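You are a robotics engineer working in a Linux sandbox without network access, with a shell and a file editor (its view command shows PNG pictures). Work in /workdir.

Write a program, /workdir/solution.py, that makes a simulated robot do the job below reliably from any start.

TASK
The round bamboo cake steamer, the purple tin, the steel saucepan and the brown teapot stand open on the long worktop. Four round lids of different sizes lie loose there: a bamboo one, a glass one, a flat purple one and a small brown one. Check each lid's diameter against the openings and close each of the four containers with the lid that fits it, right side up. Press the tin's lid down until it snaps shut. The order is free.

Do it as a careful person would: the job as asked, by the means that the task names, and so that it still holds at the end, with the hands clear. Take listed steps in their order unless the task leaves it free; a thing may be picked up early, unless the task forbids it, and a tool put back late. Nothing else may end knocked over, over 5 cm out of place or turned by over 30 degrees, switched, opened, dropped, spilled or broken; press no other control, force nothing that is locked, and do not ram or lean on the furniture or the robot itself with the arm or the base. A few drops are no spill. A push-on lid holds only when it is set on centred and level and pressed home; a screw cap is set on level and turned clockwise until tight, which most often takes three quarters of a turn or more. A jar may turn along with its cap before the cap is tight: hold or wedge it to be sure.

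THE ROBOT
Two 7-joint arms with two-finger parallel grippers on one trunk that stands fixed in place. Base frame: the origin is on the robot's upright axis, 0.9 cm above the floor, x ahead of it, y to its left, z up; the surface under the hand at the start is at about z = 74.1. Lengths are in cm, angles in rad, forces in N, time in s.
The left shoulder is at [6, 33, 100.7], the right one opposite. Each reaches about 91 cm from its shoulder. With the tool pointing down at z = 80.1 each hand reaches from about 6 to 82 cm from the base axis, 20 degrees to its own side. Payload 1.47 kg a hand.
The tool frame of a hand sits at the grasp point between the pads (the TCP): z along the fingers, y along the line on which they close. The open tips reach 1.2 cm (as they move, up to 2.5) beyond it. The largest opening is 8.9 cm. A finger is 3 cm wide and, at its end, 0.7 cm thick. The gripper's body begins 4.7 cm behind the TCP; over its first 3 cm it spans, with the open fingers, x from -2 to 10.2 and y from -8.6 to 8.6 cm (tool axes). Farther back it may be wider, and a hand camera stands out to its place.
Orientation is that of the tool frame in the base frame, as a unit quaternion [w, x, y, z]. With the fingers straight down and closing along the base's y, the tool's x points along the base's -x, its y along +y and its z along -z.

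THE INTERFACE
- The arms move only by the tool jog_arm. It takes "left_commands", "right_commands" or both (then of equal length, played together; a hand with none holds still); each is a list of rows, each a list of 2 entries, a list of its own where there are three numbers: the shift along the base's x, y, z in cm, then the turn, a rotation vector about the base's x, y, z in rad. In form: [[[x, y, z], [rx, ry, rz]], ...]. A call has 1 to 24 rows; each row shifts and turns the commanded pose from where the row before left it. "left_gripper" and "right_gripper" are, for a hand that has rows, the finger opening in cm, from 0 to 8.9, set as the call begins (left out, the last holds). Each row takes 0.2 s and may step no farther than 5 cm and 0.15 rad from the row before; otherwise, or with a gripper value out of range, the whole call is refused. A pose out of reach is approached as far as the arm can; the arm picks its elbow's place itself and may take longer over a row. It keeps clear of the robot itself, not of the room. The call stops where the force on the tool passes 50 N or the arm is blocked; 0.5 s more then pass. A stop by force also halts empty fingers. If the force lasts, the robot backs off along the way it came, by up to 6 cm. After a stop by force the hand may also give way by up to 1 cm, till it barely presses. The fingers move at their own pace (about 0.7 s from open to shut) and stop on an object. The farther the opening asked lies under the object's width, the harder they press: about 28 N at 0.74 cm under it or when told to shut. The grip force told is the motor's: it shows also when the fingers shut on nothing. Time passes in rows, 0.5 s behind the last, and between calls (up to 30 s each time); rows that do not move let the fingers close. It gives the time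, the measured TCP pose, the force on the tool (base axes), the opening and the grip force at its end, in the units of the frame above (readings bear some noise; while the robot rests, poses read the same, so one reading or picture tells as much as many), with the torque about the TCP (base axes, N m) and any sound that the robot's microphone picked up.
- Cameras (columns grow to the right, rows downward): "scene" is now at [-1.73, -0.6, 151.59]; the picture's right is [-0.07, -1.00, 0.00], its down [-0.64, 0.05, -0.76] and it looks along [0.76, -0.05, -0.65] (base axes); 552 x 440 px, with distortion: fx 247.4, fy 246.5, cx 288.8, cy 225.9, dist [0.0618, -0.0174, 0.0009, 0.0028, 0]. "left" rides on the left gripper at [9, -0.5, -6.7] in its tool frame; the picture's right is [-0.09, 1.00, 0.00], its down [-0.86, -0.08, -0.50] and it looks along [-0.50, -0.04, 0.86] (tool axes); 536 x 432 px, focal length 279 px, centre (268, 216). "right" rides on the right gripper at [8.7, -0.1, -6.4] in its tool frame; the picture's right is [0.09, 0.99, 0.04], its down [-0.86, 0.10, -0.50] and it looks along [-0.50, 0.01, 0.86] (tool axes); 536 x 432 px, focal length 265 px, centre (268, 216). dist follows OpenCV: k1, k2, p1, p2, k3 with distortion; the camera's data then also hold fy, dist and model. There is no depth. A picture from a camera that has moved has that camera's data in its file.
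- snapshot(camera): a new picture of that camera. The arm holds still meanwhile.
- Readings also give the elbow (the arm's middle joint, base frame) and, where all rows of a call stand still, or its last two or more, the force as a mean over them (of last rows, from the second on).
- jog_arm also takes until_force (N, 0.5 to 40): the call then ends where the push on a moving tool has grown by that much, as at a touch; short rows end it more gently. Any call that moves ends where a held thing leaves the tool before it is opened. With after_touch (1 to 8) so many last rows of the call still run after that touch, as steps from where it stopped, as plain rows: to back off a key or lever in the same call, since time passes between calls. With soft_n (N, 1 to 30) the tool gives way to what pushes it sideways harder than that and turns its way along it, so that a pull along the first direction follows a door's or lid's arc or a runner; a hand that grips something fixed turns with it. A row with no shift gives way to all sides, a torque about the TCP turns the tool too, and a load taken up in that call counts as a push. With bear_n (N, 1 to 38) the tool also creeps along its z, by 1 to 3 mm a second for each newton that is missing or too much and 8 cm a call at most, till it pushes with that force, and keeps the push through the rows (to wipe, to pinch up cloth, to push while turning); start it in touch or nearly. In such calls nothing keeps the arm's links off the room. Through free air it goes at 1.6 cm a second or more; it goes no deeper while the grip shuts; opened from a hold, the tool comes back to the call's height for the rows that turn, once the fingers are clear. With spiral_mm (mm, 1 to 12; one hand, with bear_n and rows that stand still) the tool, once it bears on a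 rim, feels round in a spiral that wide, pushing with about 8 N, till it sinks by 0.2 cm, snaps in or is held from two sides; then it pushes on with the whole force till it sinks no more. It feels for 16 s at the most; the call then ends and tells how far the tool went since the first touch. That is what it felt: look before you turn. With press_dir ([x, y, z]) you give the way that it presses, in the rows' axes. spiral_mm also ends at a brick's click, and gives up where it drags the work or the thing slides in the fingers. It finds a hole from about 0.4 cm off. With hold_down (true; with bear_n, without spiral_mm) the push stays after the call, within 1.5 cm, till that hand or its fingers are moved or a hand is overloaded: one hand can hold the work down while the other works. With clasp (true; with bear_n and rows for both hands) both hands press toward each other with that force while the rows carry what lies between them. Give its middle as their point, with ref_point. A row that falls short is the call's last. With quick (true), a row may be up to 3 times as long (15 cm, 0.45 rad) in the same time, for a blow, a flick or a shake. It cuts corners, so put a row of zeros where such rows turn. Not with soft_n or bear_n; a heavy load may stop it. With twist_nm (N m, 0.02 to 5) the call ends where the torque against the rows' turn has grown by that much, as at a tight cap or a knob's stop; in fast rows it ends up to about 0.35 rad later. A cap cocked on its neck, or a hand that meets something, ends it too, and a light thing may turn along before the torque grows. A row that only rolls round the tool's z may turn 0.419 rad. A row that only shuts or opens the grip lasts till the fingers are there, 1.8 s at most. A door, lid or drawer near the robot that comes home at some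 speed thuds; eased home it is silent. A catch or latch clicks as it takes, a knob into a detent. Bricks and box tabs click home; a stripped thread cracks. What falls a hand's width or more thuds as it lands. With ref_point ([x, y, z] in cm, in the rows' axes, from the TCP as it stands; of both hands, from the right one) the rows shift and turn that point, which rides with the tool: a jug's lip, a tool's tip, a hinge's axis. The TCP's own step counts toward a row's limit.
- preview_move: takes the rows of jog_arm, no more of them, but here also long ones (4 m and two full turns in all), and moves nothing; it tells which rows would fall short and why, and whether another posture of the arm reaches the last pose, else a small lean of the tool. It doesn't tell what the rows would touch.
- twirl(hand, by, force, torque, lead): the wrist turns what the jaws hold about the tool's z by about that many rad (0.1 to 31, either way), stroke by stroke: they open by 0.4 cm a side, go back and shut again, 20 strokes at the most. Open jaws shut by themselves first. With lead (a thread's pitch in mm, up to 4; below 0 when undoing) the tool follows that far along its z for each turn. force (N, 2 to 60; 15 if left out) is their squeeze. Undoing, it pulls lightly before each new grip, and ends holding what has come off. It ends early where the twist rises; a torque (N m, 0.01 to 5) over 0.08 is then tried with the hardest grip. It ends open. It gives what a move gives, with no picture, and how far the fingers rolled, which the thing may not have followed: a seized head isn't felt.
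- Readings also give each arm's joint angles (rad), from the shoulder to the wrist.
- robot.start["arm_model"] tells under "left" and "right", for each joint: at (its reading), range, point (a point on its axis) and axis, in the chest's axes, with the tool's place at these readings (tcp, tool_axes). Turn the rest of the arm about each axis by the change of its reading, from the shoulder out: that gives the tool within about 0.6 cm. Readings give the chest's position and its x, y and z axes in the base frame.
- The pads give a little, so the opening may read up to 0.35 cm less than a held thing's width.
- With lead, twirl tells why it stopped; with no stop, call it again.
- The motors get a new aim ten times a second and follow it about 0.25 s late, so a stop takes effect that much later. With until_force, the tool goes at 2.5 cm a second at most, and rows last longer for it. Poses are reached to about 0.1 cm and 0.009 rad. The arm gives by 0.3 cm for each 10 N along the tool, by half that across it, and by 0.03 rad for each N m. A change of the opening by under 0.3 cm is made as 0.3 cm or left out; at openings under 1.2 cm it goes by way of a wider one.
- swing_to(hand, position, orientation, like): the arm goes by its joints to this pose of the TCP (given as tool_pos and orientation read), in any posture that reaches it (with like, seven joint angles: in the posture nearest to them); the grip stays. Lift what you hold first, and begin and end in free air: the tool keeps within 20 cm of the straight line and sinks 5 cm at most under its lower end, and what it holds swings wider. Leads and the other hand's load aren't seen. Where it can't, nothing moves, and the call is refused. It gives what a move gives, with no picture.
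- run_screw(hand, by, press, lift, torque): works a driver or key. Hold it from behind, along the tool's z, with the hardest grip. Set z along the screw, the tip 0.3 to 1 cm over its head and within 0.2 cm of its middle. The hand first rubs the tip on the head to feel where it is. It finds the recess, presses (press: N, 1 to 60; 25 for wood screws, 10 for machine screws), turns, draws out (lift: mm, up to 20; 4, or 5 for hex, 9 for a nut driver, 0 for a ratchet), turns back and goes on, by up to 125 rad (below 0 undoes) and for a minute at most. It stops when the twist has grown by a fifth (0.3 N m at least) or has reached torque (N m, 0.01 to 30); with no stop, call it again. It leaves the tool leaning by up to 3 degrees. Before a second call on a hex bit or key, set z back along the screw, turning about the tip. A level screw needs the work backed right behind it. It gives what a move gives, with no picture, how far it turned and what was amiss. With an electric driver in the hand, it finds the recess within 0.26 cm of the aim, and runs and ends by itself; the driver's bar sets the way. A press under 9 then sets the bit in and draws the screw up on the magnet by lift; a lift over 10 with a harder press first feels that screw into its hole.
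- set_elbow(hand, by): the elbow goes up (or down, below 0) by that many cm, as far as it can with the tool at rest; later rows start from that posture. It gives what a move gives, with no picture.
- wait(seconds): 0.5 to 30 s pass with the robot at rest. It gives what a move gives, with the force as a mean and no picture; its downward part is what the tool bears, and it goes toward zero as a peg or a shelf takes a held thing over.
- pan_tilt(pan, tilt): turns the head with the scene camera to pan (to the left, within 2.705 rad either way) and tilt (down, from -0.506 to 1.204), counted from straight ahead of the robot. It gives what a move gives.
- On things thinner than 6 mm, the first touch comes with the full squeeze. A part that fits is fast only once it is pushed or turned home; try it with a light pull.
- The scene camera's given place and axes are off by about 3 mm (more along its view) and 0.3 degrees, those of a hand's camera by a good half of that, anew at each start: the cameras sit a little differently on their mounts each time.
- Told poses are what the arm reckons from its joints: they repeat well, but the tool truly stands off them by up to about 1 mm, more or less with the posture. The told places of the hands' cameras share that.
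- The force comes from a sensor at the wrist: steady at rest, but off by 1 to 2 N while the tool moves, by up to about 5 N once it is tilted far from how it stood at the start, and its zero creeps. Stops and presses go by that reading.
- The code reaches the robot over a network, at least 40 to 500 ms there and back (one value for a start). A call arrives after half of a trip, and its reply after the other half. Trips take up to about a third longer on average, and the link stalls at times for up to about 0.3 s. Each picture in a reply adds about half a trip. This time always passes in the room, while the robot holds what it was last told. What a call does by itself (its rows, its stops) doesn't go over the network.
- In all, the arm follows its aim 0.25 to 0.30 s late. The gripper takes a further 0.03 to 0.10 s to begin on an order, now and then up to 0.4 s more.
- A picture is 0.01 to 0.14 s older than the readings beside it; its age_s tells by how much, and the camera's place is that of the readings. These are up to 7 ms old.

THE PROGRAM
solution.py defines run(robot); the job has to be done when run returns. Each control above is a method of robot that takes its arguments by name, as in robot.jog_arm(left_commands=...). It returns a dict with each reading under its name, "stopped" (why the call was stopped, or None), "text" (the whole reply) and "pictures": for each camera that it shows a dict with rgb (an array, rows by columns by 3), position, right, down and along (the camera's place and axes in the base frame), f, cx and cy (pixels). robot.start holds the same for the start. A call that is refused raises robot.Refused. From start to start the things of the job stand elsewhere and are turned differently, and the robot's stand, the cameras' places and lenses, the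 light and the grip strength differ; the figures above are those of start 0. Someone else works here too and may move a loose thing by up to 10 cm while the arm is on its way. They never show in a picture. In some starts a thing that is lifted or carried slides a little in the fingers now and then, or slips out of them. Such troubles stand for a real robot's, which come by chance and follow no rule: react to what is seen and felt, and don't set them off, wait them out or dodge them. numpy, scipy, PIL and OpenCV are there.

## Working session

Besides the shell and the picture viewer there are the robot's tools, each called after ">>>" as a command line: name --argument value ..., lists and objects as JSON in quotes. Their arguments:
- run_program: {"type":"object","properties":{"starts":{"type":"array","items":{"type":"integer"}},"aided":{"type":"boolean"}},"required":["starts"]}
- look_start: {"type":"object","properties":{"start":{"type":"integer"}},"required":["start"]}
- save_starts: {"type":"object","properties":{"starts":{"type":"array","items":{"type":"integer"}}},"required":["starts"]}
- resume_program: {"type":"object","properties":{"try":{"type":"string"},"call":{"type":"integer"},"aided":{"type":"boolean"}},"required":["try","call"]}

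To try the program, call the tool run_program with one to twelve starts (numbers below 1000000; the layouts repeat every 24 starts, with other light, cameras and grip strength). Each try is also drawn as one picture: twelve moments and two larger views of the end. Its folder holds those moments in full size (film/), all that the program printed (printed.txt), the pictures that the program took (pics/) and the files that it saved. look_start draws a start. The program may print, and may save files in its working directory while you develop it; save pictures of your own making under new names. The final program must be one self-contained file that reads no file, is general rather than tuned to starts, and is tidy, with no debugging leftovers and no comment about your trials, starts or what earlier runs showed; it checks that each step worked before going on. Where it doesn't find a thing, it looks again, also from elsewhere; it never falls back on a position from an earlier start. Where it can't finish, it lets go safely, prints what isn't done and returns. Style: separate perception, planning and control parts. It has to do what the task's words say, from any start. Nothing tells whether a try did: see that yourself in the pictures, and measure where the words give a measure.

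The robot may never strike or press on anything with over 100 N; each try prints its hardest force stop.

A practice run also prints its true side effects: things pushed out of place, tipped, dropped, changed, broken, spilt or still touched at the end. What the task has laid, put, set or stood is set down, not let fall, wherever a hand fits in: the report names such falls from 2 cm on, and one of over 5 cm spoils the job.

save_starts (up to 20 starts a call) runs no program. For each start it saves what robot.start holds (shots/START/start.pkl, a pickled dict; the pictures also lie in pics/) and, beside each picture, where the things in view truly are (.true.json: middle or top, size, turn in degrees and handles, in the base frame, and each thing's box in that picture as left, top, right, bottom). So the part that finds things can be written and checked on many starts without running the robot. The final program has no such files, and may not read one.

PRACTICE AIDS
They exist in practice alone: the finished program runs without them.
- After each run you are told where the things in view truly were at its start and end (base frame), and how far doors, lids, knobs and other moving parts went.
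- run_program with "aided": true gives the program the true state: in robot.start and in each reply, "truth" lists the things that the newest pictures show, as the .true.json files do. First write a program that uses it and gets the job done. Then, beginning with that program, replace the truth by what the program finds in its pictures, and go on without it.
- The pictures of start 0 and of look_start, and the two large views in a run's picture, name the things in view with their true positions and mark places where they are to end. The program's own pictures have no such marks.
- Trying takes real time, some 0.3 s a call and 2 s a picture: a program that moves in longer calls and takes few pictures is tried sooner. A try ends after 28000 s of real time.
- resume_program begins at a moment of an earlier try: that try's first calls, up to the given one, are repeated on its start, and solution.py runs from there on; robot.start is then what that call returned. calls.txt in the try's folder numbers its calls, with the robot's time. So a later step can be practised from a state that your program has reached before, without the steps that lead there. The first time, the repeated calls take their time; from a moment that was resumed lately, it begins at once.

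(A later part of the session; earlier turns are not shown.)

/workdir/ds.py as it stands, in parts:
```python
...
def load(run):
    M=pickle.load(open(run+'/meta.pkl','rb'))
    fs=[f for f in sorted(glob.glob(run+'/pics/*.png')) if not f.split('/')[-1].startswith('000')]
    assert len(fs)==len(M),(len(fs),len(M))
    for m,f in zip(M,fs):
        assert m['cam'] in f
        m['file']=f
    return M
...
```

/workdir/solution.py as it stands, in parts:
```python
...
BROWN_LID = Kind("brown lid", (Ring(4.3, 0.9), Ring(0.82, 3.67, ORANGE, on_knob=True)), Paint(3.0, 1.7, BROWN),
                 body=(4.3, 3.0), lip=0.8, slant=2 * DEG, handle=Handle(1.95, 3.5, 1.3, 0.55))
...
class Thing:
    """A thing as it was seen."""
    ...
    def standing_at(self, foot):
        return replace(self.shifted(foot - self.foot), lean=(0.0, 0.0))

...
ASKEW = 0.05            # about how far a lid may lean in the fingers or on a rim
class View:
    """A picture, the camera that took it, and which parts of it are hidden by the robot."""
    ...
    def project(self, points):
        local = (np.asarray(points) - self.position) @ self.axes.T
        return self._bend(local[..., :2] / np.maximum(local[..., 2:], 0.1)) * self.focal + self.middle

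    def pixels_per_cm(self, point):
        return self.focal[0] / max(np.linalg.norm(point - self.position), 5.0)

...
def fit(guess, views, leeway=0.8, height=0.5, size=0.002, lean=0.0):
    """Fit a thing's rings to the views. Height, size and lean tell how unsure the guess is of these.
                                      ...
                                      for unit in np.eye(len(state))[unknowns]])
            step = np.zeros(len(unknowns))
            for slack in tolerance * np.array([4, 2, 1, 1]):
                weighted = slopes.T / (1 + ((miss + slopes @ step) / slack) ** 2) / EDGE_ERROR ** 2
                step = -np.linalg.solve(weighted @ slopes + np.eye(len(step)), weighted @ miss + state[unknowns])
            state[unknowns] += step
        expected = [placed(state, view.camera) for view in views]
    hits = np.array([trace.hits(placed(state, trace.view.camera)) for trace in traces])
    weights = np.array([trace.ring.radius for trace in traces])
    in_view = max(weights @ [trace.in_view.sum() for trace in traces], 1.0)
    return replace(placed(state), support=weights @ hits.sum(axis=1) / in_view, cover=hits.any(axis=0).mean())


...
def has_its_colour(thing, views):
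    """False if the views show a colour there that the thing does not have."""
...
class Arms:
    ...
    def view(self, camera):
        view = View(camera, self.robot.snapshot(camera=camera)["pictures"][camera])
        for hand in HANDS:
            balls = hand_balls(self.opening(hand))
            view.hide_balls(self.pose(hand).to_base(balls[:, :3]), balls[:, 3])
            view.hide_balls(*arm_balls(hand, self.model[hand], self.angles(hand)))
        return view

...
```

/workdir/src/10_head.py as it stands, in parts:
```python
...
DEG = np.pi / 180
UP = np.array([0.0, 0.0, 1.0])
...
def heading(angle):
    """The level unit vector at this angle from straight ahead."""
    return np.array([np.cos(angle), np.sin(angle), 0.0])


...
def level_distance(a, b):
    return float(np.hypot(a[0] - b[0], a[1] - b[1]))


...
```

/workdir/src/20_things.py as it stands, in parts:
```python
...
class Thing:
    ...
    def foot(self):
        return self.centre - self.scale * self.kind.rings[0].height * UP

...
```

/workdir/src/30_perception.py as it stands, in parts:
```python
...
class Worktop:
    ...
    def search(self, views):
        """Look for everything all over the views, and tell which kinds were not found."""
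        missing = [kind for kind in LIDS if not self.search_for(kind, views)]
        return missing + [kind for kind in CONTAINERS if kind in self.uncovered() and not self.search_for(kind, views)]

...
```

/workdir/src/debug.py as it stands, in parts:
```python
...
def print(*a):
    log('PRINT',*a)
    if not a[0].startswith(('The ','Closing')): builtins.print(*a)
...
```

>>> run_program --starts '[48000,48001,48002,48003,48004,48005,48006,48007,48008,48009,48010,48011]'

```text
start 48000: the program ran to its end; ended at 341 s after 239 calls; force stops 0; side effects: none; picture: runs/038_start48000/film.png
truly, at the start (base frame, cm): steamer lid middle [55.1, 33.9, 76.7], turned -89.0 degrees; bamboo steamer middle [80.0, 25.3, 77.7], turned -103.0 degrees; purple milk powder tin middle [82.3, 6.1, 82.5], turned -175.0 degrees; teapot lid middle [69.0, 7.4, 76.1], turned 9.0 degrees; teapot middle [59.5, -26.5, 80.0], turned -81.0 degrees; saucepan lid middle [55.6, -9.1, 77.0], turned -89.0 degrees; saucepan middle [87.8, -17.9, 79.0], turned -12.0 degrees; tin lid middle [53.3, 12.9, 74.7], turned -89.0 degrees
truly, at the end (base frame, cm): steamer lid middle [80.1, 25.3, 83.0], turned 174.0 degrees; bamboo steamer middle [80.0, 25.3, 77.7], turned -103.0 degrees; purple milk powder tin middle [82.3, 6.3, 82.5], turned -175.0 degrees; teapot lid middle [59.7, -27.0, 87.0], turned -25.0 degrees; teapot middle [59.5, -26.5, 80.0], turned -81.0 degrees; saucepan lid middle [79.6, -16.3, 85.6], turned -44.0 degrees; saucepan middle [87.8, -17.9, 79.0], turned -12.0 degrees; measuring jug middle [63.3, -51.6, 81.4], turned -39.0 degrees
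truly, parts that move: dish soap pump slides from 0 (shut) to 13 (open) mm: -0 at the start, -0 to -0 on the way, -0 at the end; top drawer slides from 0 (shut) to 380 (open) mm: 0 at the start, 0 to 0 on the way, 0 at the end; middle drawer slides from 0 (shut) to 380 (open) mm: 0 at the start, 0 to 0 on the way, 0 at the end; right sink cupboard door turns from 0 (shut) to 88 (open) degrees: 0 at the start, 0 to 0 on the way, 0 at the end; rice cooker heat dial turns from 210 (shut) to 0 (open) degrees: 210 at the start, 210 to 210 on the way, 210 at the end; dial turns from 0 (shut) to 355 (open) degrees: 0 at the start, 0 to 0 on the way, 0 at the end; food cupboard door turns from 0 (shut) to 88 (open) degrees: 0 at the start, 0 to 0 on the way, 0 at the end
Closing the steamer.
The steamer (20.0 cm) is closed with the bamboo lid (20.0 cm).
Closing the saucepan.
The saucepan (17.9 cm) is closed with the glass lid (18.0 cm).
Closing the teapot.
The teapot (7.7 cm) is closed with the brown lid (8.6 cm).
Closing the tin.
The tin (11.7 cm) is closed with the purple lid (12.8 cm).
All four containers are closed.

start 48001: the program ran to its end; ended at 300 s after 240 calls; force stops 0; side effects: none; picture: runs/038_start48001/film.png
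truly, at the start (base frame, cm): steamer lid middle [51.7, 23.7, 77.0], turned -12.0 degrees; bamboo steamer middle [72.7, 14.0, 78.0], turned -76.0 degrees; purple milk powder tin middle [74.3, -9.7, 82.8], turned -75.0 degrees; teapot lid middle [58.6, -4.8, 76.4], turned -95.0 degrees; teapot middle [43.6, -37.7, 80.3], turned -27.0 degrees; saucepan lid middle [46.4, -17.8, 77.3], turned -95.0 degrees; saucepan middle [78.0, -30.9, 79.3], turned -3.0 degrees; tin lid middle [46.4, 4.3, 75.0], turned -95.0 degrees
truly, at the end (base frame, cm): steamer lid middle [72.8, 13.9, 83.3], turned -16.0 degrees; bamboo steamer middle [72.7, 14.0, 78.0], turned -76.0 degrees; purple milk powder tin middle [74.2, -9.5, 82.8], turned -75.0 degrees; teapot lid middle [44.1, -38.0, 87.3], turned -131.0 degrees; teapot middle [43.6, -37.7, 80.3], turned -27.0 degrees; saucepan lid middle [69.6, -30.4, 85.9], turned -113.0 degrees; saucepan middle [78.0, -30.9, 79.3], turned -3.0 degrees; measuring jug middle [56.8, -62.4, 81.6], turned -120.0 degrees; tin lid middle [74.2, -9.5, 90.9], turned -96.0 degrees
truly, parts that move: spray bottle trigger turns from 0 (shut) to 20 (open) degrees: -0 at the start, -0 to -0 on the way, -0 at the end; dish soap pump slides from 0 (shut) to 13 (open) mm: -0 at the start, -0 to -0 on the way, -0 at the end; top drawer slides from 0 (shut) to 380 (open) mm: 0 at the start, 0 to 0 on the way, 0 at the end; middle drawer slides from 0 (shut) to 380 (open) mm: 0 at the start, 0 to 0 on the way, 0 at the end; right sink cupboard door turns from 0 (shut) to 88 (open) degrees: 0 at the start, 0 to 0 on the way, 0 at the end; rice cooker heat dial turns from 210 (shut) to 0 (open) degrees: 210 at the start, 210 to 210 on the way, 210 at the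 end; dial turns from 0 (shut) to 355 (open) degrees: 0 at the start, 0 to 0 on the way, 0 at the end; food cupboard door turns from 0 (shut) to 88 (open) degrees: 0 at the start, 0 to 0 on the way, 0 at the end
Closing the steamer.
The steamer (20.0 cm) is closed with the bamboo lid (20.1 cm).
Closing the saucepan.
The saucepan (17.9 cm) is closed with the glass lid (17.9 cm).
Closing the teapot.
The teapot (7.7 cm) is closed with the brown lid (8.6 cm).
Closing the tin.
The tin (11.6 cm) is closed with the purple lid (12.8 cm).
All four containers are closed.

start 48002: the program ran to its end; ended at 495 s after 408 calls; force stops 0; side effects: none; picture: runs/038_start48002/film.png
truly, at the start (base frame, cm): steamer lid middle [51.5, 33.4, 78.1], turned -177.0 degrees; bamboo steamer middle [75.5, 28.2, 79.1], turned -68.0 degrees; purple milk powder tin middle [79.1, 10.3, 83.9], turned -92.0 degrees; teapot lid middle [66.0, 11.3, 77.5], turned -87.0 degrees; teapot middle [57.5, -23.0, 81.4], turned -79.0 degrees; saucepan lid middle [55.0, -6.4, 78.4], turned -86.0 degrees; saucepan middle [89.6, -14.4, 80.4], turned 5.0 degrees; tin lid middle [51.6, 15.5, 76.1], turned -86.0 degrees
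truly, at the end (base frame, cm): steamer lid middle [75.5, 28.3, 84.4], turned 176.0 degrees; bamboo steamer middle [75.5, 28.2, 79.1], turned -68.0 degrees; purple milk powder tin middle [79.1, 10.4, 83.9], turned -92.0 degrees; teapot lid middle [57.5, -23.0, 88.4], turned -126.0 degrees; teapot middle [57.5, -23.0, 81.4], turned -79.0 degrees; saucepan lid middle [81.4, -15.1, 87.0], turned -11.0 degrees; saucepan middle [89.6, -14.4, 80.4], turned 5.0 degrees; tin lid middle [79.1, 10.4, 92.0], turned -86.0 degrees
truly, parts that move: top drawer slides from 0 (shut) to 380 (open) mm: 0 at the start, 0 to 0 on the way, 0 at the end; middle drawer slides from 0 (shut) to 380 (open) mm: -0 at the start, -0 to -0 on the way, -0 at the end; right sink cupboard door turns from 0 (shut) to 88 (open) degrees: 0 at the start, 0 to 0 on the way, 0 at the end; dish soap pump slides from 0 (shut) to 13 (open) mm: -0 at the start, -0 to -0 on the way, -0 at the end; rice cooker heat dial turns from 210 (shut) to 0 (open) degrees: 210 at the start, 210 to 210 on the way, 210 at the end; dial turns from 0 (shut) to 355 (open) degrees: 0 at the start, 0 to 0 on the way, 0 at the end; food cupboard door turns from 0 (shut) to 88 (open) degrees: 0 at the start, 0 to 0 on the way, 0 at the end
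Closing the steamer.
The steamer (20.0 cm) is closed with the bamboo lid (19.9 cm).
Closing the saucepan.
The saucepan (17.9 cm) is closed with the glass lid (18.0 cm).
Closing the teapot.
That did not work: the lid does not show on its container.
Closing the teapot.
That did not work: the lid does not show on its container.
Closing the teapot.
That did not work: the lid does not show on its container.
Closing the tin.
The tin (11.5 cm) is closed with the purple lid (12.8 cm).
Closing the teapot.
That did not work: the lid does not show on its container.
Closing the teapot.
That did not work: the lid does not show on its container.
Closing the teapot.
That did not work: no hand has the room and the reach for it.
Closing the teapot.
That did not work: no hand has the room and the reach for it.
Closing the teapot.
That did not work: no hand has the room and the reach for it.
Closing the teapot.
That did not work: no hand has the room and the reach for it.
Closing the teapot.
That did not work: no hand has the room and the reach for it.
Not done: closing the teapot.

start 48003: the program ran to its end; ended at 370 s after 242 calls; force stops 0; side effects: none; picture: runs/038_start48003/film.png
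truly, at the start (base frame, cm): steamer lid middle [40.6, 48.4, 77.0], turned 5.0 degrees; bamboo steamer middle [67.9, 31.1, 78.0], turned -74.0 degrees; purple milk powder tin middle [75.7, 8.7, 82.9], turned 94.0 degrees; teapot lid middle [59.5, 12.8, 76.5], turned 176.0 degrees; teapot middle [51.0, -22.6, 80.4], turned -72.0 degrees; saucepan lid middle [49.0, -5.0, 77.4], turned -84.0 degrees; saucepan middle [85.0, -9.3, 79.3], turned -1.0 degrees; tin lid middle [44.6, 16.6, 75.1], turned -84.0 degrees
truly, at the end (base frame, cm): steamer lid middle [67.9, 31.1, 83.4], turned -2.0 degrees; bamboo steamer middle [67.9, 31.1, 78.0], turned -74.0 degrees; purple milk powder tin middle [75.7, 8.6, 82.9], turned 93.0 degrees; teapot lid middle [51.1, -22.8, 87.4], turned 148.0 degrees; teapot middle [51.0, -22.6, 80.4], turned -72.0 degrees; saucepan lid middle [76.5, -9.2, 86.0], turned -8.0 degrees; saucepan middle [85.0, -9.3, 79.3], turned -1.0 degrees; measuring jug middle [64.4, -39.3, 81.7], turned -92.0 degrees; blunt wok scraper middle [64.0, 49.6, 75.4], turned 21.0 degrees; spray bottle middle [59.0, 64.7, 88.0], turned -88.0 degrees
truly, parts that move: spray bottle trigger turns from 0 (shut) to 20 (open) degrees: -0 at the start, -0 to -0 on the way, -0 at the end; top drawer slides from 0 (shut) to 380 (open) mm: 0 at the start, 0 to 0 on the way, 0 at the end; dish soap pump slides from 0 (shut) to 13 (open) mm: -0 at the start, -0 to -0 on the way, -0 at the end; right sink cupboard door turns from 0 (shut) to 88 (open) degrees: 0 at the start, 0 to 0 on the way, 0 at the end; rice cooker heat dial turns from 210 (shut) to 0 (open) degrees: 210 at the start, 210 to 210 on the way, 210 at the end; dial turns from 0 (shut) to 355 (open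) degrees: 0 at the start, 0 to 0 on the way, 0 at the end; middle drawer slides from 0 (shut) to 380 (open) mm: 0 at the start, 0 to 0 on the way, 0 at the end; food cupboard door turns from 0 (shut) to 88 (open) degrees: 0 at the start, 0 to 0 on the way, 0 at the end
Closing the steamer.
The steamer (20.0 cm) is closed with the bamboo lid (19.9 cm).
Closing the saucepan.
The saucepan (17.9 cm) is closed with the glass lid (18.0 cm).
Closing the teapot.
The teapot (7.8 cm) is closed with the brown lid (8.6 cm).
Closing the tin.
The tin (11.6 cm) is closed with the purple lid (12.8 cm).
All four containers are closed.

start 48004: the program ran to its end; ended at 392 s after 263 calls; force stops 0; side effects: none; picture: runs/038_start48004/film.png
truly, at the start (base frame, cm): steamer lid middle [51.4, 32.4, 78.5], turned 10.0 degrees; bamboo steamer middle [74.9, 16.3, 79.5], turned -97.0 degrees; purple milk powder tin middle [76.7, -5.1, 84.4], turned -93.0 degrees; teapot lid middle [64.6, -1.2, 78.0], turned 77.0 degrees; teapot middle [49.0, -35.9, 81.9], turned -77.0 degrees; saucepan lid middle [50.1, -15.8, 78.9], turned -93.0 degrees; saucepan middle [83.3, -24.9, 80.9], turned -16.0 degrees; tin lid middle [49.2, 6.3, 76.6], turned -93.0 degrees
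truly, at the end (base frame, cm): steamer lid middle [75.0, 16.2, 84.9], turned -14.0 degrees; bamboo steamer middle [74.9, 16.3, 79.5], turned -97.0 degrees; purple milk powder tin middle [76.7, -5.1, 84.4], turned -93.0 degrees; teapot lid middle [49.2, -36.3, 88.9], turned 49.0 degrees; teapot middle [49.0, -35.9, 81.9], turned -77.0 degrees; saucepan lid middle [75.2, -22.7, 87.5], turned -106.0 degrees; saucepan middle [83.3, -24.9, 80.9], turned -16.0 degrees; measuring jug middle [59.7, -55.2, 83.2], turned -59.0 degrees
truly, parts that move: spray bottle trigger turns from 0 (shut) to 20 (open) degrees: -0 at the start, -0 to -0 on the way, -0 at the end; top drawer slides from 0 (shut) to 380 (open) mm: 0 at the start, 0 to 0 on the way, 0 at the end; dish soap pump slides from 0 (shut) to 13 (open) mm: -0 at the start, -0 to -0 on the way, -0 at the end; right sink cupboard door turns from 0 (shut) to 88 (open) degrees: 0 at the start, 0 to 0 on the way, 0 at the end; middle drawer slides from 0 (shut) to 380 (open) mm: 0 at the start, 0 to 0 on the way, 0 at the end; rice cooker heat dial turns from 210 (shut) to 0 (open) degrees: 210 at the start, 210 to 210 on the way, 210 at the end; dial turns from 0 (shut) to 355 (open) degrees: 0 at the start, 0 to 0 on the way, 0 at the end; food cupboard door turns from 0 (shut) to 88 (open) degrees: 0 at the start, 0 to 0 on the way, 0 at the end
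Closing the steamer.
The steamer (20.1 cm) is closed with the bamboo lid (20.1 cm).
Closing the saucepan.
The saucepan (18.0 cm) is closed with the glass lid (18.0 cm).
Closing the teapot.
That did not work: the brown lid seems to have been moved.
Closing the teapot.
The teapot (7.7 cm) is closed with the brown lid (8.6 cm).
Closing the tin.
The tin (11.6 cm) is closed with the purple lid (12.8 cm).
All four containers are closed.

start 48005: the program ran to its end; ended at 333 s after 240 calls; force stops 0; side effects: none; picture: runs/038_start48005/film.png
truly, at the start (base frame, cm): steamer lid middle [50.4, 27.6, 77.9], turned -91.0 degrees; bamboo steamer middle [74.5, 16.3, 78.9], turned -88.0 degrees; purple milk powder tin middle [74.6, -6.6, 83.7], turned 152.0 degrees; teapot lid middle [60.7, -1.7, 77.3], turned -91.0 degrees; teapot middle [49.5, -36.0, 81.2], turned -103.0 degrees; saucepan lid middle [49.4, -15.4, 78.2], turned -91.0 degrees; saucepan middle [82.5, -25.2, 80.2], turned -2.0 degrees; tin lid middle [47.9, 6.6, 75.9], turned -91.0 degrees
truly, at the end (base frame, cm): steamer lid middle [74.6, 16.3, 84.2], turned -14.0 degrees; bamboo steamer middle [74.5, 16.3, 78.9], turned -88.0 degrees; purple milk powder tin middle [74.6, -6.6, 83.7], turned 152.0 degrees; teapot lid middle [49.6, -36.3, 88.2], turned -126.0 degrees; teapot middle [49.5, -36.0, 81.2], turned -103.0 degrees; saucepan lid middle [74.1, -24.9, 86.8], turned -84.0 degrees; saucepan middle [82.5, -25.2, 80.2], turned -1.0 degrees; measuring jug middle [58.1, -59.5, 82.6], turned -132.0 degrees
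truly, parts that move: top drawer slides from 0 (shut) to 380 (open) mm: 0 at the start, 0 to 0 on the way, 0 at the end; dish soap pump slides from 0 (shut) to 13 (open) mm: -0 at the start, -0 to -0 on the way, -0 at the end; middle drawer slides from 0 (shut) to 380 (open) mm: 0 at the start, 0 to 0 on the way, 0 at the end; right sink cupboard door turns from 0 (shut) to 88 (open) degrees: 0 at the start, 0 to 0 on the way, 0 at the end; spray bottle trigger turns from 0 (shut) to 20 (open) degrees: -0 at the start, -0 to -0 on the way, -0 at the end; rice cooker heat dial turns from 210 (shut) to 0 (open) degrees: 210 at the start, 210 to 210 on the way, 210 at the end; dial turns from 0 (shut) to 355 (open) degrees: 0 at the start, 0 to 0 on the way, 0 at the end; food cupboard door turns from 0 (shut) to 88 (open) degrees: 0 at the start, 0 to 0 on the way, 0 at the end
Closing the steamer.
The steamer (20.0 cm) is closed with the bamboo lid (20.1 cm).
Closing the saucepan.
The saucepan (17.9 cm) is closed with the glass lid (17.9 cm).
Closing the teapot.
The teapot (7.6 cm) is closed with the brown lid (8.6 cm).
Closing the tin.
The tin (11.5 cm) is closed with the purple lid (12.7 cm).
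All four containers are closed.

start 48006: the program ran to its end; ended at 402 s after 263 calls; force stops 0; side effects: none; picture: runs/038_start48006/film.png
truly, at the start (base frame, cm): steamer lid middle [46.3, 41.6, 78.3], turned 100.0 degrees; bamboo steamer middle [72.7, 23.0, 79.3], turned -77.0 degrees; purple milk powder tin middle [74.4, -1.2, 84.1], turned 5.0 degrees; teapot lid middle [61.1, 3.9, 77.7], turned -87.0 degrees; teapot middle [54.7, -29.8, 81.6], turned -101.0 degrees; saucepan lid middle [50.8, -10.6, 78.6], turned -87.0 degrees; saucepan middle [82.2, -18.5, 80.6], turned -5.0 degrees; tin lid middle [47.8, 11.3, 76.3], turned -87.0 degrees
truly, at the end (base frame, cm): steamer lid middle [72.8, 23.0, 84.6], turned -8.0 degrees; bamboo steamer middle [72.7, 23.0, 79.3], turned -77.0 degrees; purple milk powder tin middle [74.4, -1.2, 84.1], turned 5.0 degrees; teapot lid middle [54.6, -30.0, 88.6], turned -118.0 degrees; teapot middle [54.7, -29.8, 81.6], turned -101.0 degrees; saucepan lid middle [73.9, -17.8, 87.2], turned -107.0 degrees; saucepan middle [82.2, -18.5, 80.6], turned -5.0 degrees; measuring jug middle [62.6, -54.0, 83.0], turned -131.0 degrees; blunt wok scraper middle [71.4, 41.6, 76.7], turned -6.0 degrees
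truly, parts that move: dish soap pump slides from 0 (shut) to 13 (open) mm: -0 at the start, -0 to -0 on the way, -0 at the end; top drawer slides from 0 (shut) to 380 (open) mm: 0 at the start, 0 to 0 on the way, 0 at the end; right sink cupboard door turns from 0 (shut) to 88 (open) degrees: 0 at the start, 0 to 0 on the way, 0 at the end; rice cooker heat dial turns from 210 (shut) to 0 (open) degrees: 210 at the start, 210 to 210 on the way, 210 at the end; dial turns from 0 (shut) to 355 (open) degrees: 0 at the start, 0 to 0 on the way, 0 at the end; middle drawer slides from 0 (shut) to 380 (open) mm: 0 at the start, 0 to 0 on the way, 0 at the end
Closing the steamer.
The steamer (20.1 cm) is closed with the bamboo lid (20.0 cm).
Closing the saucepan.
That did not work: the glass lid seems to have been moved.
Closing the saucepan.
The saucepan (17.9 cm) is closed with the glass lid (18.0 cm).
Closing the teapot.
The teapot (7.8 cm) is closed with the brown lid (8.6 cm).
Closing the tin.
The tin (11.6 cm) is closed with the purple lid (12.8 cm).
All four containers are closed.

start 48007: the program ran to its end; ended at 331 s after 244 calls; force stops 0; side effects: none; picture: runs/038_start48007/film.png
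truly, at the start (base frame, cm): steamer lid middle [43.7, 36.7, 78.0], turned 12.0 degrees; bamboo steamer middle [71.2, 19.4, 79.0], turned -102.0 degrees; purple milk powder tin middle [73.1, -1.1, 83.9], turned -89.0 degrees; teapot lid middle [58.1, 0.5, 77.5], turned -89.0 degrees; teapot middle [47.3, -34.6, 81.4], turned -76.0 degrees; saucepan lid middle [47.4, -13.7, 78.4], turned -89.0 degrees; saucepan middle [79.3, -22.3, 80.3], turned -2.0 degrees; tin lid middle [44.9, 8.2, 76.1], turned -89.0 degrees
truly, at the end (base frame, cm): steamer lid middle [71.2, 19.4, 84.4], turned -12.0 degrees; bamboo steamer middle [71.2, 19.4, 79.0], turned -102.0 degrees; purple milk powder tin middle [73.2, -1.2, 83.9], turned -89.0 degrees; teapot lid middle [47.6, -35.0, 88.4], turned -132.0 degrees; teapot middle [47.3, -34.6, 81.4], turned -76.0 degrees; saucepan lid middle [70.9, -22.1, 87.0], turned -104.0 degrees; saucepan middle [79.3, -22.3, 80.3], turned -2.0 degrees; measuring jug middle [54.6, -57.9, 82.7], turned -130.0 degrees; spray bottle middle [72.2, 51.6, 88.9], turned -142.0 degrees; blunt wok scraper middle [72.4, 35.6, 76.4], turned -8.0 degrees
truly, parts that move: dish soap pump slides from 0 (shut) to 13 (open) mm: -0 at the start, -0 to -0 on the way, -0 at the end; top drawer slides from 0 (shut) to 380 (open) mm: 0 at the start, 0 to 0 on the way, 0 at the end; right sink cupboard door turns from 0 (shut) to 88 (open) degrees: 0 at the start, 0 to 0 on the way, 0 at the end; rice cooker heat dial turns from 210 (shut) to 0 (open) degrees: 210 at the start, 210 to 210 on the way, 210 at the end; dial turns from 0 (shut) to 355 (open) degrees: 0 at the start, 0 to 0 on the way, 0 at the end; middle drawer slides from 0 (shut) to 380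 (open) mm: 0 at the start, 0 to 0 on the way, 0 at the end; food cupboard door turns from 0 (shut) to 88 (open) degrees: 0 at the start, 0 to 0 on the way, 0 at the end
Closing the steamer.
The steamer (20.0 cm) is closed with the bamboo lid (19.9 cm).
Closing the saucepan.
The saucepan (17.9 cm) is closed with the glass lid (18.0 cm).
Closing the teapot.
The teapot (7.6 cm) is closed with the brown lid (8.6 cm).
Closing the tin.
The tin (11.6 cm) is closed with the purple lid (12.8 cm).
All four containers are closed.

start 48008: the program ran to its end; ended at 425 s after 319 calls; force stops 0; side effects: none; picture: runs/038_start48008/film.png
truly, at the start (base frame, cm): steamer lid middle [52.1, 42.9, 76.8], turned 7.0 degrees; bamboo steamer middle [76.7, 26.0, 77.8], turned 17.0 degrees; purple milk powder tin middle [80.6, 6.3, 82.6], turned -88.0 degrees; teapot lid middle [65.5, 7.7, 76.2], turned -88.0 degrees; teapot middle [55.6, -25.4, 80.2], turned -103.0 degrees; saucepan lid middle [55.1, -6.7, 77.2], turned -88.0 degrees; saucepan middle [87.6, -14.1, 79.1], turned -7.0 degrees; tin lid middle [52.2, 15.2, 74.8], turned -88.0 degrees; measuring jug middle [57.9, -46.3, 81.5], turned -139.0 degrees
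truly, at the end (base frame, cm): steamer lid middle [76.8, 26.0, 83.1], turned -6.0 degrees; bamboo steamer middle [76.7, 26.0, 77.8], turned 17.0 degrees; purple milk powder tin middle [80.6, 6.2, 82.6], turned -88.0 degrees; teapot lid middle [55.6, -25.8, 87.1], turned -135.0 degrees; teapot middle [55.6, -25.4, 80.2], turned -103.0 degrees; saucepan lid middle [79.2, -13.0, 85.8], turned -102.0 degrees; saucepan middle [87.6, -14.1, 79.1], turned -7.0 degrees; measuring jug middle [57.9, -46.3, 81.5], turned -139.0 degrees
truly, parts that move: spray bottle trigger turns from 0 (shut) to 20 (open) degrees: -0 at the start, -0 to -0 on the way, -0 at the end; dish soap pump slides from 0 (shut) to 13 (open) mm: -0 at the start, -0 to -0 on the way, -0 at the end; top drawer slides from 0 (shut) to 380 (open) mm: 0 at the start, 0 to 0 on the way, 0 at the end; right sink cupboard door turns from 0 (shut) to 88 (open) degrees: 0 at the start, 0 to 0 on the way, 0 at the end; middle drawer slides from 0 (shut) to 380 (open) mm: 0 at the start, 0 to 0 on the way, 0 at the end; rice cooker heat dial turns from 210 (shut) to 0 (open) degrees: 210 at the start, 210 to 210 on the way, 210 at the end; dial turns from 0 (shut) to 355 (open) degrees: 0 at the start, 0 to 0 on the way, 0 at the end; food cupboard door turns from 0 (shut) to 88 (open) degrees: 0 at the start, 0 to 0 on the way, 0 at the end
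Closing the steamer.
That did not work: stopped in row 4 (left hand): the held thing left the tool; the commanded pose is now the measured one.
Closing the steamer.
The steamer (20.0 cm) is closed with the bamboo lid (20.1 cm).
Closing the saucepan.
That did not work: stopped in row 5 (right hand): the held thing left the tool; the commanded pose is now the measured one.
Closing the saucepan.
The saucepan (17.8 cm) is closed with the glass lid (18.0 cm).
Closing the teapot.
The teapot (7.7 cm) is closed with the brown lid (8.6 cm).
Closing the tin.
That did not work: the tin is not where it was seen.
Closing the tin.
The tin (11.6 cm) is closed with the purple lid (12.8 cm).
All four containers are closed.

start 48009: the program ran to its end; ended at 341 s after 241 calls; force stops 0; side effects: none; picture: runs/038_start48009/film.png
truly, at the start (base frame, cm): steamer lid middle [47.0, 37.8, 78.4], turned 76.0 degrees; bamboo steamer middle [74.9, 21.6, 79.4], turned -74.0 degrees; purple milk powder tin middle [78.5, 3.1, 84.2], turned -173.0 degrees; teapot lid middle [64.0, 1.5, 77.8], turned -85.0 degrees; teapot middle [56.5, -32.9, 81.8], turned -66.0 degrees; saucepan lid middle [54.3, -13.4, 78.7], turned -85.0 degrees; saucepan middle [87.2, -20.9, 80.7], turned -3.0 degrees; tin lid middle [50.4, 8.4, 76.4], turned -85.0 degrees
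truly, at the end (base frame, cm): steamer lid middle [74.9, 21.7, 84.7], turned -10.0 degrees; bamboo steamer middle [74.9, 21.6, 79.4], turned -74.0 degrees; purple milk powder tin middle [78.5, 3.1, 84.2], turned -173.0 degrees; teapot lid middle [56.8, -33.1, 88.7], turned -146.0 degrees; teapot middle [56.5, -32.9, 81.8], turned -66.0 degrees; saucepan lid middle [78.9, -20.5, 87.3], turned -112.0 degrees; saucepan middle [87.2, -20.9, 80.7], turned -3.0 degrees; measuring jug middle [64.2, -55.4, 83.1], turned -93.0 degrees
truly, parts that move: spray bottle trigger turns from 0 (shut) to 20 (open) degrees: -0 at the start, -0 to -0 on the way, -0 at the end; dish soap pump slides from 0 (shut) to 13 (open) mm: -0 at the start, -0 to -0 on the way, -0 at the end; top drawer slides from 0 (shut) to 380 (open) mm: 0 at the start, 0 to 0 on the way, 0 at the end; right sink cupboard door turns from 0 (shut) to 88 (open) degrees: 0 at the start, 0 to 0 on the way, 0 at the end; rice cooker heat dial turns from 210 (shut) to 0 (open) degrees: 210 at the start, 210 to 210 on the way, 210 at the end; dial turns from 0 (shut) to 355 (open) degrees: 0 at the start, 0 to 0 on the way, 0 at the end; middle drawer slides from 0 (shut) to 380 (open) mm: 0 at the start, 0 to 0 on the way, 0 at the end; food cupboard door turns from 0 (shut) to 88 (open) degrees: 0 at the start, 0 to 0 on the way, 0 at the end
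Closing the steamer.
The steamer (20.0 cm) is closed with the bamboo lid (20.0 cm).
Closing the saucepan.
The saucepan (17.9 cm) is closed with the glass lid (17.9 cm).
Closing the teapot.
The teapot (7.7 cm) is closed with the brown lid (8.6 cm).
Closing the tin.
The tin (11.6 cm) is closed with the purple lid (12.8 cm).
All four containers are closed.

start 48010: the program ran to its end; ended at 310 s after 240 calls; force stops 0; side effects: none; picture: runs/038_start48010/film.png
truly, at the start (base frame, cm): steamer lid middle [54.2, 35.5, 76.6], turned 123.0 degrees; bamboo steamer middle [79.5, 14.1, 77.6], turned -83.0 degrees; purple milk powder tin middle [78.2, -4.2, 82.5], turned -17.0 degrees; teapot lid middle [64.7, -3.8, 76.1], turned -94.0 degrees; teapot middle [46.2, -44.3, 80.0], turned -95.0 degrees; saucepan lid middle [52.8, -17.0, 77.0], turned -94.0 degrees; saucepan middle [85.4, -27.2, 78.9], turned -13.0 degrees; tin lid middle [52.2, 5.0, 74.7], turned -94.0 degrees
truly, at the end (base frame, cm): steamer lid middle [79.5, 14.0, 83.0], turned 166.0 degrees; bamboo steamer middle [79.5, 14.1, 77.6], turned -83.0 degrees; purple milk powder tin middle [78.2, -4.2, 82.5], turned -17.0 degrees; teapot lid middle [46.1, -44.5, 87.0], turned -165.0 degrees; teapot middle [46.2, -44.3, 80.0], turned -95.0 degrees; saucepan lid middle [77.3, -25.2, 85.6], turned -107.0 degrees; saucepan middle [85.4, -27.2, 78.9], turned -13.0 degrees; spray bottle trigger middle [82.1, 46.7, 96.6], turned to -0.0 degrees (shut 0.0, open 20.0); measuring jug middle [63.3, -58.9, 81.3], turned -82.0 degrees
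truly, parts that move: spray bottle trigger turns from 0 (shut) to 20 (open) degrees: -0 at the start, -0 to -0 on the way, -0 at the end; top drawer slides from 0 (shut) to 380 (open) mm: 0 at the start, 0 to 0 on the way, 0 at the end; right sink cupboard door turns from 0 (shut) to 88 (open) degrees: 0 at the start, 0 to 0 on the way, 0 at the end; rice cooker heat dial turns from 210 (shut) to 0 (open) degrees: 210 at the start, 210 to 210 on the way, 210 at the end; dial turns from 0 (shut) to 355 (open) degrees: 0 at the start, 0 to 0 on the way, 0 at the end; middle drawer slides from 0 (shut) to 380 (open) mm: 0 at the start, 0 to 0 on the way, 0 at the end; food cupboard door turns from 0 (shut) to 88 (open) degrees: 0 at the start, 0 to 0 on the way, 0 at the end
Closing the steamer.
The steamer (20.1 cm) is closed with the bamboo lid (20.1 cm).
Closing the saucepan.
The saucepan (17.9 cm) is closed with the glass lid (18.0 cm).
Closing the teapot.
The teapot (7.7 cm) is closed with the brown lid (8.6 cm).
Closing the tin.
The tin (11.6 cm) is closed with the purple lid (12.8 cm).
All four containers are closed.

start 48011: the program ran to its end; ended at 311 s after 242 calls; force stops 0; side effects: none; picture: runs/038_start48011/film.png
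truly, at the start (base frame, cm): steamer lid middle [53.7, 34.4, 77.9], turned 130.0 degrees; bamboo steamer middle [78.0, 15.2, 78.9], turned -104.0 degrees; purple milk powder tin middle [81.2, -2.2, 83.7], turned 174.0 degrees; teapot lid middle [66.7, -0.7, 77.3], turned -179.0 degrees; teapot middle [53.3, -36.8, 81.3], turned -111.0 degrees; saucepan lid middle [52.3, -15.9, 78.2], turned -94.0 degrees; saucepan middle [85.7, -25.9, 80.2], turned -7.0 degrees; tin lid middle [51.8, 6.2, 75.9], turned -94.0 degrees
truly, at the end (base frame, cm): steamer lid middle [78.0, 15.2, 84.2], turned 166.0 degrees; bamboo steamer middle [78.0, 15.2, 78.9], turned -104.0 degrees; purple milk powder tin middle [81.1, -2.2, 83.7], turned 174.0 degrees; teapot lid middle [53.4, -37.3, 88.2], turned 131.0 degrees; teapot middle [53.3, -36.8, 81.3], turned -111.0 degrees; saucepan lid middle [77.4, -24.9, 86.8], turned -108.0 degrees; saucepan middle [85.7, -25.9, 80.2], turned -7.0 degrees; spray bottle trigger middle [74.6, 49.9, 97.8], turned to -0.0 degrees (shut 0.0, open 20.0); measuring jug middle [55.7, -60.0, 82.6], turned -123.0 degrees
truly, parts that move: spray bottle trigger turns from 0 (shut) to 20 (open) degrees: -0 at the start, -0 to -0 on the way, -0 at the end; dish soap pump slides from 0 (shut) to 13 (open) mm: -0 at the start, -0 to -0 on the way, -0 at the end; top drawer slides from 0 (shut) to 380 (open) mm: 0 at the start, 0 to 0 on the way, 0 at the end; right sink cupboard door turns from 0 (shut) to 88 (open) degrees: 0 at the start, 0 to 0 on the way, 0 at the end; rice cooker heat dial turns from 210 (shut) to 0 (open) degrees: 210 at the start, 210 to 210 on the way, 210 at the end; dial turns from 0 (shut) to 355 (open) degrees: 0 at the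 start, 0 to 0 on the way, 0 at the end; middle drawer slides from 0 (shut) to 380 (open) mm: 0 at the start, 0 to 0 on the way, 0 at the end; food cupboard door turns from 0 (shut) to 88 (open) degrees: 0 at the start, 0 to 0 on the way, 0 at the end
Closing the steamer.
The steamer (20.1 cm) is closed with the bamboo lid (20.1 cm).
Closing the saucepan.
The saucepan (17.9 cm) is closed with the glass lid (18.0 cm).
Closing the teapot.
The teapot (7.7 cm) is closed with the brown lid (8.6 cm).
Closing the tin.
The tin (11.7 cm) is closed with the purple lid (12.8 cm).
All four containers are closed.
```

```bash
cd /workdir && ls runs/038_start48002/pics | grep png | sed 's/.png//' | awk -F_ '$1>=150' | tr '\n' ' ' | cut -c1-700; echo; awk 'NR>=146&&NR<=175{printf "%s:%s ", $1,$4}' runs/038_start48002/calls.txt; echo; cat runs/038_start48002/pics/000_right.json | head -c 600
```

```text
152_right 158_right 159_scene 162_scene 164_right 169_scene 173_right 175_right 177_left 178_right 179_scene 182_left 183_right 184_scene 187_right 189_right 191_left 192_right 193_scene 196_left 197_right 198_scene 201_left 202_right 203_scene 207_right 209_right 211_left 212_right 213_scene 216_left 217_right 218_scene 221_left 222_right 223_scene 227_scene 228_left 229_right 231_scene 232_left 233_right 235_scene 237_scene 238_left 239_right 241_scene 242_left 243_right 251_scene 255_left 256_right 260_left 261_right 262_scene 266_scene 268_left 269_right 273_scene 279_left 281_left 283_left 300_left 301_right 302_scene 305_left 306_right 307_scene 311_left 312_right 313_scene 317_right 3

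146:jog_arm 147:snapshot 148:wait 149:snapshot 150:jog_arm 151:jog_arm 152:jog_arm 153:jog_arm 154:snapshot 155:jog_arm 156:jog_arm 157:jog_arm 158:snapshot 159:jog_arm 160:snapshot 161:jog_arm 162:snapshot 163:snapshot 164:snapshot 165:jog_arm 166:swing_to 167:snapshot 168:snapshot 169:snapshot 170:jog_arm 171:jog_arm 172:snapshot 173:jog_arm 174:snapshot 175:jog_arm 
{"position": [35.03, -13.34, 113.04], "right": [-0.0663, 0.9978, -0.0098], "down": [0.8684, 0.0626, 0.4918], "along": [0.4914, 0.0242, -0.8707], "f": 264.3, "cx": 268.0, "cy": 216.0, "age_s": 0.049}
```

```bash
cd /workdir && cat > t48.py <<'E'
import json,numpy as np,cv2
from PIL import Image
exec(open('solution.py').read())
np.set_printoptions(precision=2,suppress=True)
def V(d,n):
    p=json.load(open(f'{d}/pics/{n}.json')); p['rgb']=np.array(Image.open(f'{d}/pics/{n}.png').convert('RGB')); v=View(n.split('_')[1],p); v.rgb=p['rgb']; return v
if __name__=='__main__':
    d='runs/038_start48002'
    lid=Thing(BROWN_LID,np.zeros(3)).standing_at(np.array([57.5,-23.0,86.2]))
    tiles=[]
    for n in ('173_right','175_right','178_right'):
        v=V(d,n); f=fit(lid,[v],0.8,0.4,0.002,ASKEW); print(n,f.foot,f.support,f.cover,f.skew,has_its_colour(f,[v]))
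        c=v.project(lid.centre).round().astype(int); r=int(7*v.pixels_per_cm(lid.centre))
        tiles.append(cv2.resize(cv2.getRectSubPix(v.rgb,(2*r,2*r),tuple(map(float,c))),(360,360),interpolation=cv2.INTER_CUBIC))
    vs=[V(d,n) for n in ('173_right','175_right')]
    f=fit(lid,vs,0.8,0.4,0.002,ASKEW); print('both',f.foot,f.support,f.cover,f.skew,has_its_colour(f,vs))
    Image.fromarray(np.hstack(tiles)).save('v48.png')
E
OMP_NUM_THREADS=1 python t48.py
```

```text
173_right [ 57.5  -22.8   86.33] 0.6063802083333333 0.875 0.15921513885901306 True
175_right [ 57.75 -22.79  86.41] 0.4680989583333333 1.0 0.24677666886837307 True
178_right [ 57.75 -22.58  86.17] 0.3631184895833333 1.0 0.16966558391767084 True
both [ 57.53 -22.76  86.74] 0.37277018229166664 1.0 0.215389239403107 True
```

View /workdir/v48.png

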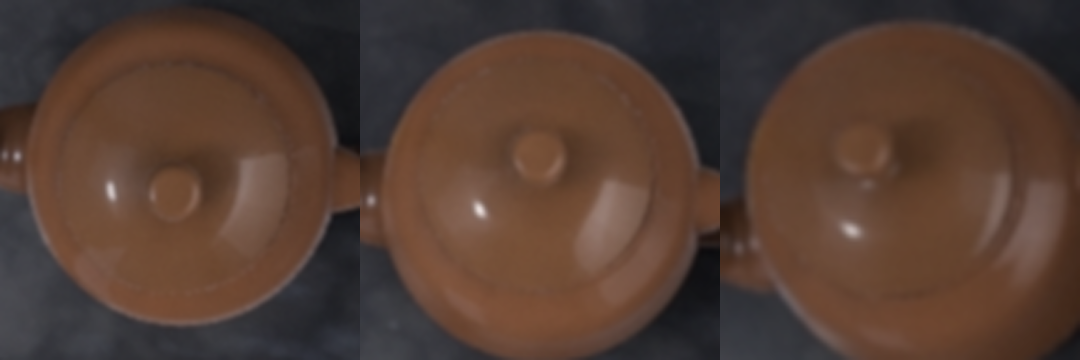

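```bash
cd /workdir && cat > d48.py <<'E'
import glob,pickle,os,re
from t48 import *
pots={}
for f in sorted(glob.glob('runs/0[12]*/meta.pkl')):
    s=int(re.search(r'start(\d+)',f).group(1)); M=pickle.load(open(f,'rb'))
    for m in M[:6]:
        if 'teapot' in m.get('truth',{}):
            t=m['truth']['teapot']; pots[s%24]=np.array(t['centre'])+0.4*heading(t['yaw']*DEG); break
D=[]
for d in sorted(glob.glob('runs/02[1-5]_*')+glob.glob('runs/03[348]_*')):
    s=int(d.split('start')[1]); foot=pots[s%24]+4.85*UP
    N=[os.path.basename(p)[:-4] for p in sorted(glob.glob(d+'/pics/*.png'))][3:]
    cams=[n.split('_')[1][0] for n in N]; pos=[np.array(json.load(open(f'{d}/pics/{n}.json'))['position']) for n in N]
    ins=[i for i in range(len(N)-4) if ''.join(cams[i:i+5])=='rrlrs' and level_distance(pos[i],foot)<6 and 19<pos[i][2]-foot[2]<29]
    if not ins: print('skip',d); continue
    i=ins[0]
    D.append(dict(d=d,foot=foot,ins=N[i:i+2],sur=N[i+2:i+5],last=N[-3:],open=N[:3]))
pickle.dump(D,open('d48.pkl','wb')); print(len(D))
E
cat > e48.py <<'E'
import pickle,sys
from t48 import *
import t48
D=pickle.load(open('d48.pkl','rb')); R={}
for e in D:
    lid=Thing(BROWN_LID,np.zeros(3)).standing_at(e['foot'])
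    for k in ('ins','sur','open'):
        vs=[V(e['d'],n) for n in e[k]]
        f=fit(lid,vs,0.8,0.4,0.002,ASKEW); R.setdefault(k,[]).append((f.support,f.cover,f.skew,f.foot[2]-lid.foot[2]))
for k,r in R.items():
    r=np.array(r); print(k,'sup',np.sort(r[:,0])[[0,1,2,3,4,len(r)//2,-3,-2,-1]],'cov',np.sort(r[:,1])[[0,1,-1]],'skew',np.sort(r[:,2])[[len(r)//2,-3,-2,-1]],'dz',np.sort(r[:,3])[[0,len(r)//2,-3,-2,-1]],[D[i]['d'][5:] for i in np.argsort(r[:,0])[:2]])
E
export OMP_NUM_THREADS=1; python d48.py && python e48.py
```

```text
skip runs/034_start7211
77
ins sup [0.1  0.35 0.49 0.51 0.52 0.77 0.93 0.94 0.94] cov [0.38 0.93 1.  ] skew [0.07 0.17 0.18 0.22] dz [-0.6   0.05  0.44  0.48  0.56] ['021_start2', '038_start48002']
sur sup [0.14 0.41 0.55 0.56 0.57 0.79 0.9  0.9  0.92] cov [0.29 1.   1.  ] skew [0.08 0.18 0.18 0.21] dz [-0.77 -0.26  0.07  0.07  0.18] ['021_start2', '038_start48002']
open sup [0.35 0.35 0.36 0.36 0.38 0.5  0.64 0.65 0.65] cov [0.74 0.76 1.  ] skew [0.26 0.44 0.45 0.46] dz [-0.95 -0.42  0.32  0.33  0.53] ['021_start15', '025_start121']
```

```bash
cd /workdir && cat > e48.py <<'E'
import pickle,sys,json,glob,os
import numpy as np
from PIL import Image
src=open('solution.py').read().replace("    weights = np.array([trace.ring.radius","    LAST[:]=[(t.view.camera,t.ring.on_knob,h.sum(),t.in_view.sum()) for t,h in zip(traces,hits)]\n    weights = np.array([trace.ring.radius")
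for a,b in eval(sys.argv[1]) if len(sys.argv)>1 else []: assert a in src; src=src.replace(a,b)
LAST=[]; exec(src); np.set_printoptions(precision=2,suppress=True,linewidth=200)
def V(d,n):
    p=json.load(open(f'{d}/pics/{n}.json')); p['rgb']=np.array(Image.open(f'{d}/pics/{n}.png').convert('RGB')); return View(n.split('_')[1],p)
D=[e for e in pickle.load(open('d48.pkl','rb')) if not e['d'].endswith('021_start2')]; R={}
for e in D:
    lid=Thing(BROWN_LID,np.zeros(3)).standing_at(e['foot'])
    e['open']=[os.path.basename(p)[:-4] for p in sorted(glob.glob(e['d']+'/pics/*.png'))][3:6]
    for k in ('ins','sur','last','open'):
        vs=[V(e['d'],n) for n in e[k]]
        f=fit(lid,vs,0.8,0.4,0.002,ASKEW)
        s=lambda kn: sum(h for c,o,h,n in LAST if o==kn)/max(1,sum(n for c,o,h,n in LAST if o==kn))
        R.setdefault(k,[]).append((f.support,s(False),s(True),f.skew,f.foot[2]-lid.foot[2]))
for k,r in R.items():
    r=np.sort(np.array(r),axis=0); I=[0,1,2,len(r)//2] if k!='open' else [len(r)//2,-3,-2,-1]
    print(k,'sup',r[I,0],'edge',r[I,1],'knob',r[I,2],'skew',r[[len(r)//2,-2,-1],3],'dz',r[[0,len(r)//2,-2,-1],4])
E
export OMP_NUM_THREADS=1; python e48.py > o1 & python e48.py "[('FAINTEST_EDGE, steps','0.004, steps'),] if 0 else [('peaks[best] > FAINTEST_EDGE','peaks[best] > 0.004')]" > o2 & python e48.py "[('peaks[best] > FAINTEST_EDGE','peaks[best] > 0.004'),('colours_at(spokes), 0.7','colours_at(spokes), 2.0')]" > o3 & wait; cat o1; echo; cat o2; echo; cat o3
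```

```text
ins sup [0.35 0.49 0.51 0.77] edge [0.24 0.4  0.44 0.74] knob [0.73 0.76 0.76 0.93] skew [0.07 0.18 0.22] dz [-0.6   0.05  0.48  0.56]
sur sup [0.41 0.55 0.56 0.79] edge [0.34 0.5  0.51 0.79] knob [0.65 0.67 0.67 0.83] skew [0.08 0.18 0.21] dz [-0.77 -0.26  0.07  0.18]
last sup [0.52 0.53 0.58 0.81] edge [0.48 0.49 0.54 0.81] knob [0.62 0.65 0.68 0.83] skew [0.09 0.22 0.22] dz [-0.71 -0.27  0.21  0.48]
open sup [0.5  0.64 0.65 0.65] edge [0.53 0.69 0.69 0.7 ] knob [0.38 0.52 0.53 0.58] skew [0.26 0.45 0.46] dz [-0.95 -0.42  0.32  0.53]

ins sup [0.57 0.58 0.59 0.8 ] edge [0.5  0.52 0.53 0.78] knob [0.74 0.76 0.77 0.93] skew [0.07 0.18 0.23] dz [-0.59  0.07  0.47  0.56]
sur sup [0.58 0.65 0.69 0.83] edge [0.54 0.62 0.68 0.82] knob [0.72 0.74 0.74 0.85] skew [0.08 0.19 0.2 ] dz [-0.82 -0.27  0.07  0.18]
last sup [0.65 0.66 0.66 0.83] edge [0.62 0.65 0.65 0.83] knob [0.71 0.71 0.73 0.83] skew [0.09 0.19 0.21] dz [-0.75 -0.26  0.2   0.47]
open sup [0.54 0.65 0.65 0.65] edge [0.55 0.68 0.69 0.7 ] knob [0.44 0.57 0.58 0.61] skew [0.23 0.5  0.52] dz [-0.96 -0.39  0.31  0.4 ]

ins sup [0.56 0.58 0.6  0.82] edge [0.49 0.54 0.54 0.8 ] knob [0.77 0.78 0.79 0.94] skew [0.07 0.18 0.24] dz [-0.59  0.07  0.46  0.57]
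sur sup [0.57 0.67 0.68 0.85] edge [0.52 0.65 0.65 0.85] knob [0.73 0.73 0.74 0.85] skew [0.08 0.2  0.21] dz [-0.85 -0.27  0.05  0.2 ]
last sup [0.65 0.66 0.68 0.86] edge [0.63 0.64 0.66 0.86] knob [0.7  0.7  0.72 0.84] skew [0.09 0.2  0.23] dz [-0.79 -0.27  0.21  0.44]
open sup [0.54 0.65 0.65 0.65] edge [0.55 0.69 0.7  0.71] knob [0.45 0.57 0.61 0.65] skew [0.24 0.51 0.52] dz [-0.98 -0.41  0.22  0.5 ]
```

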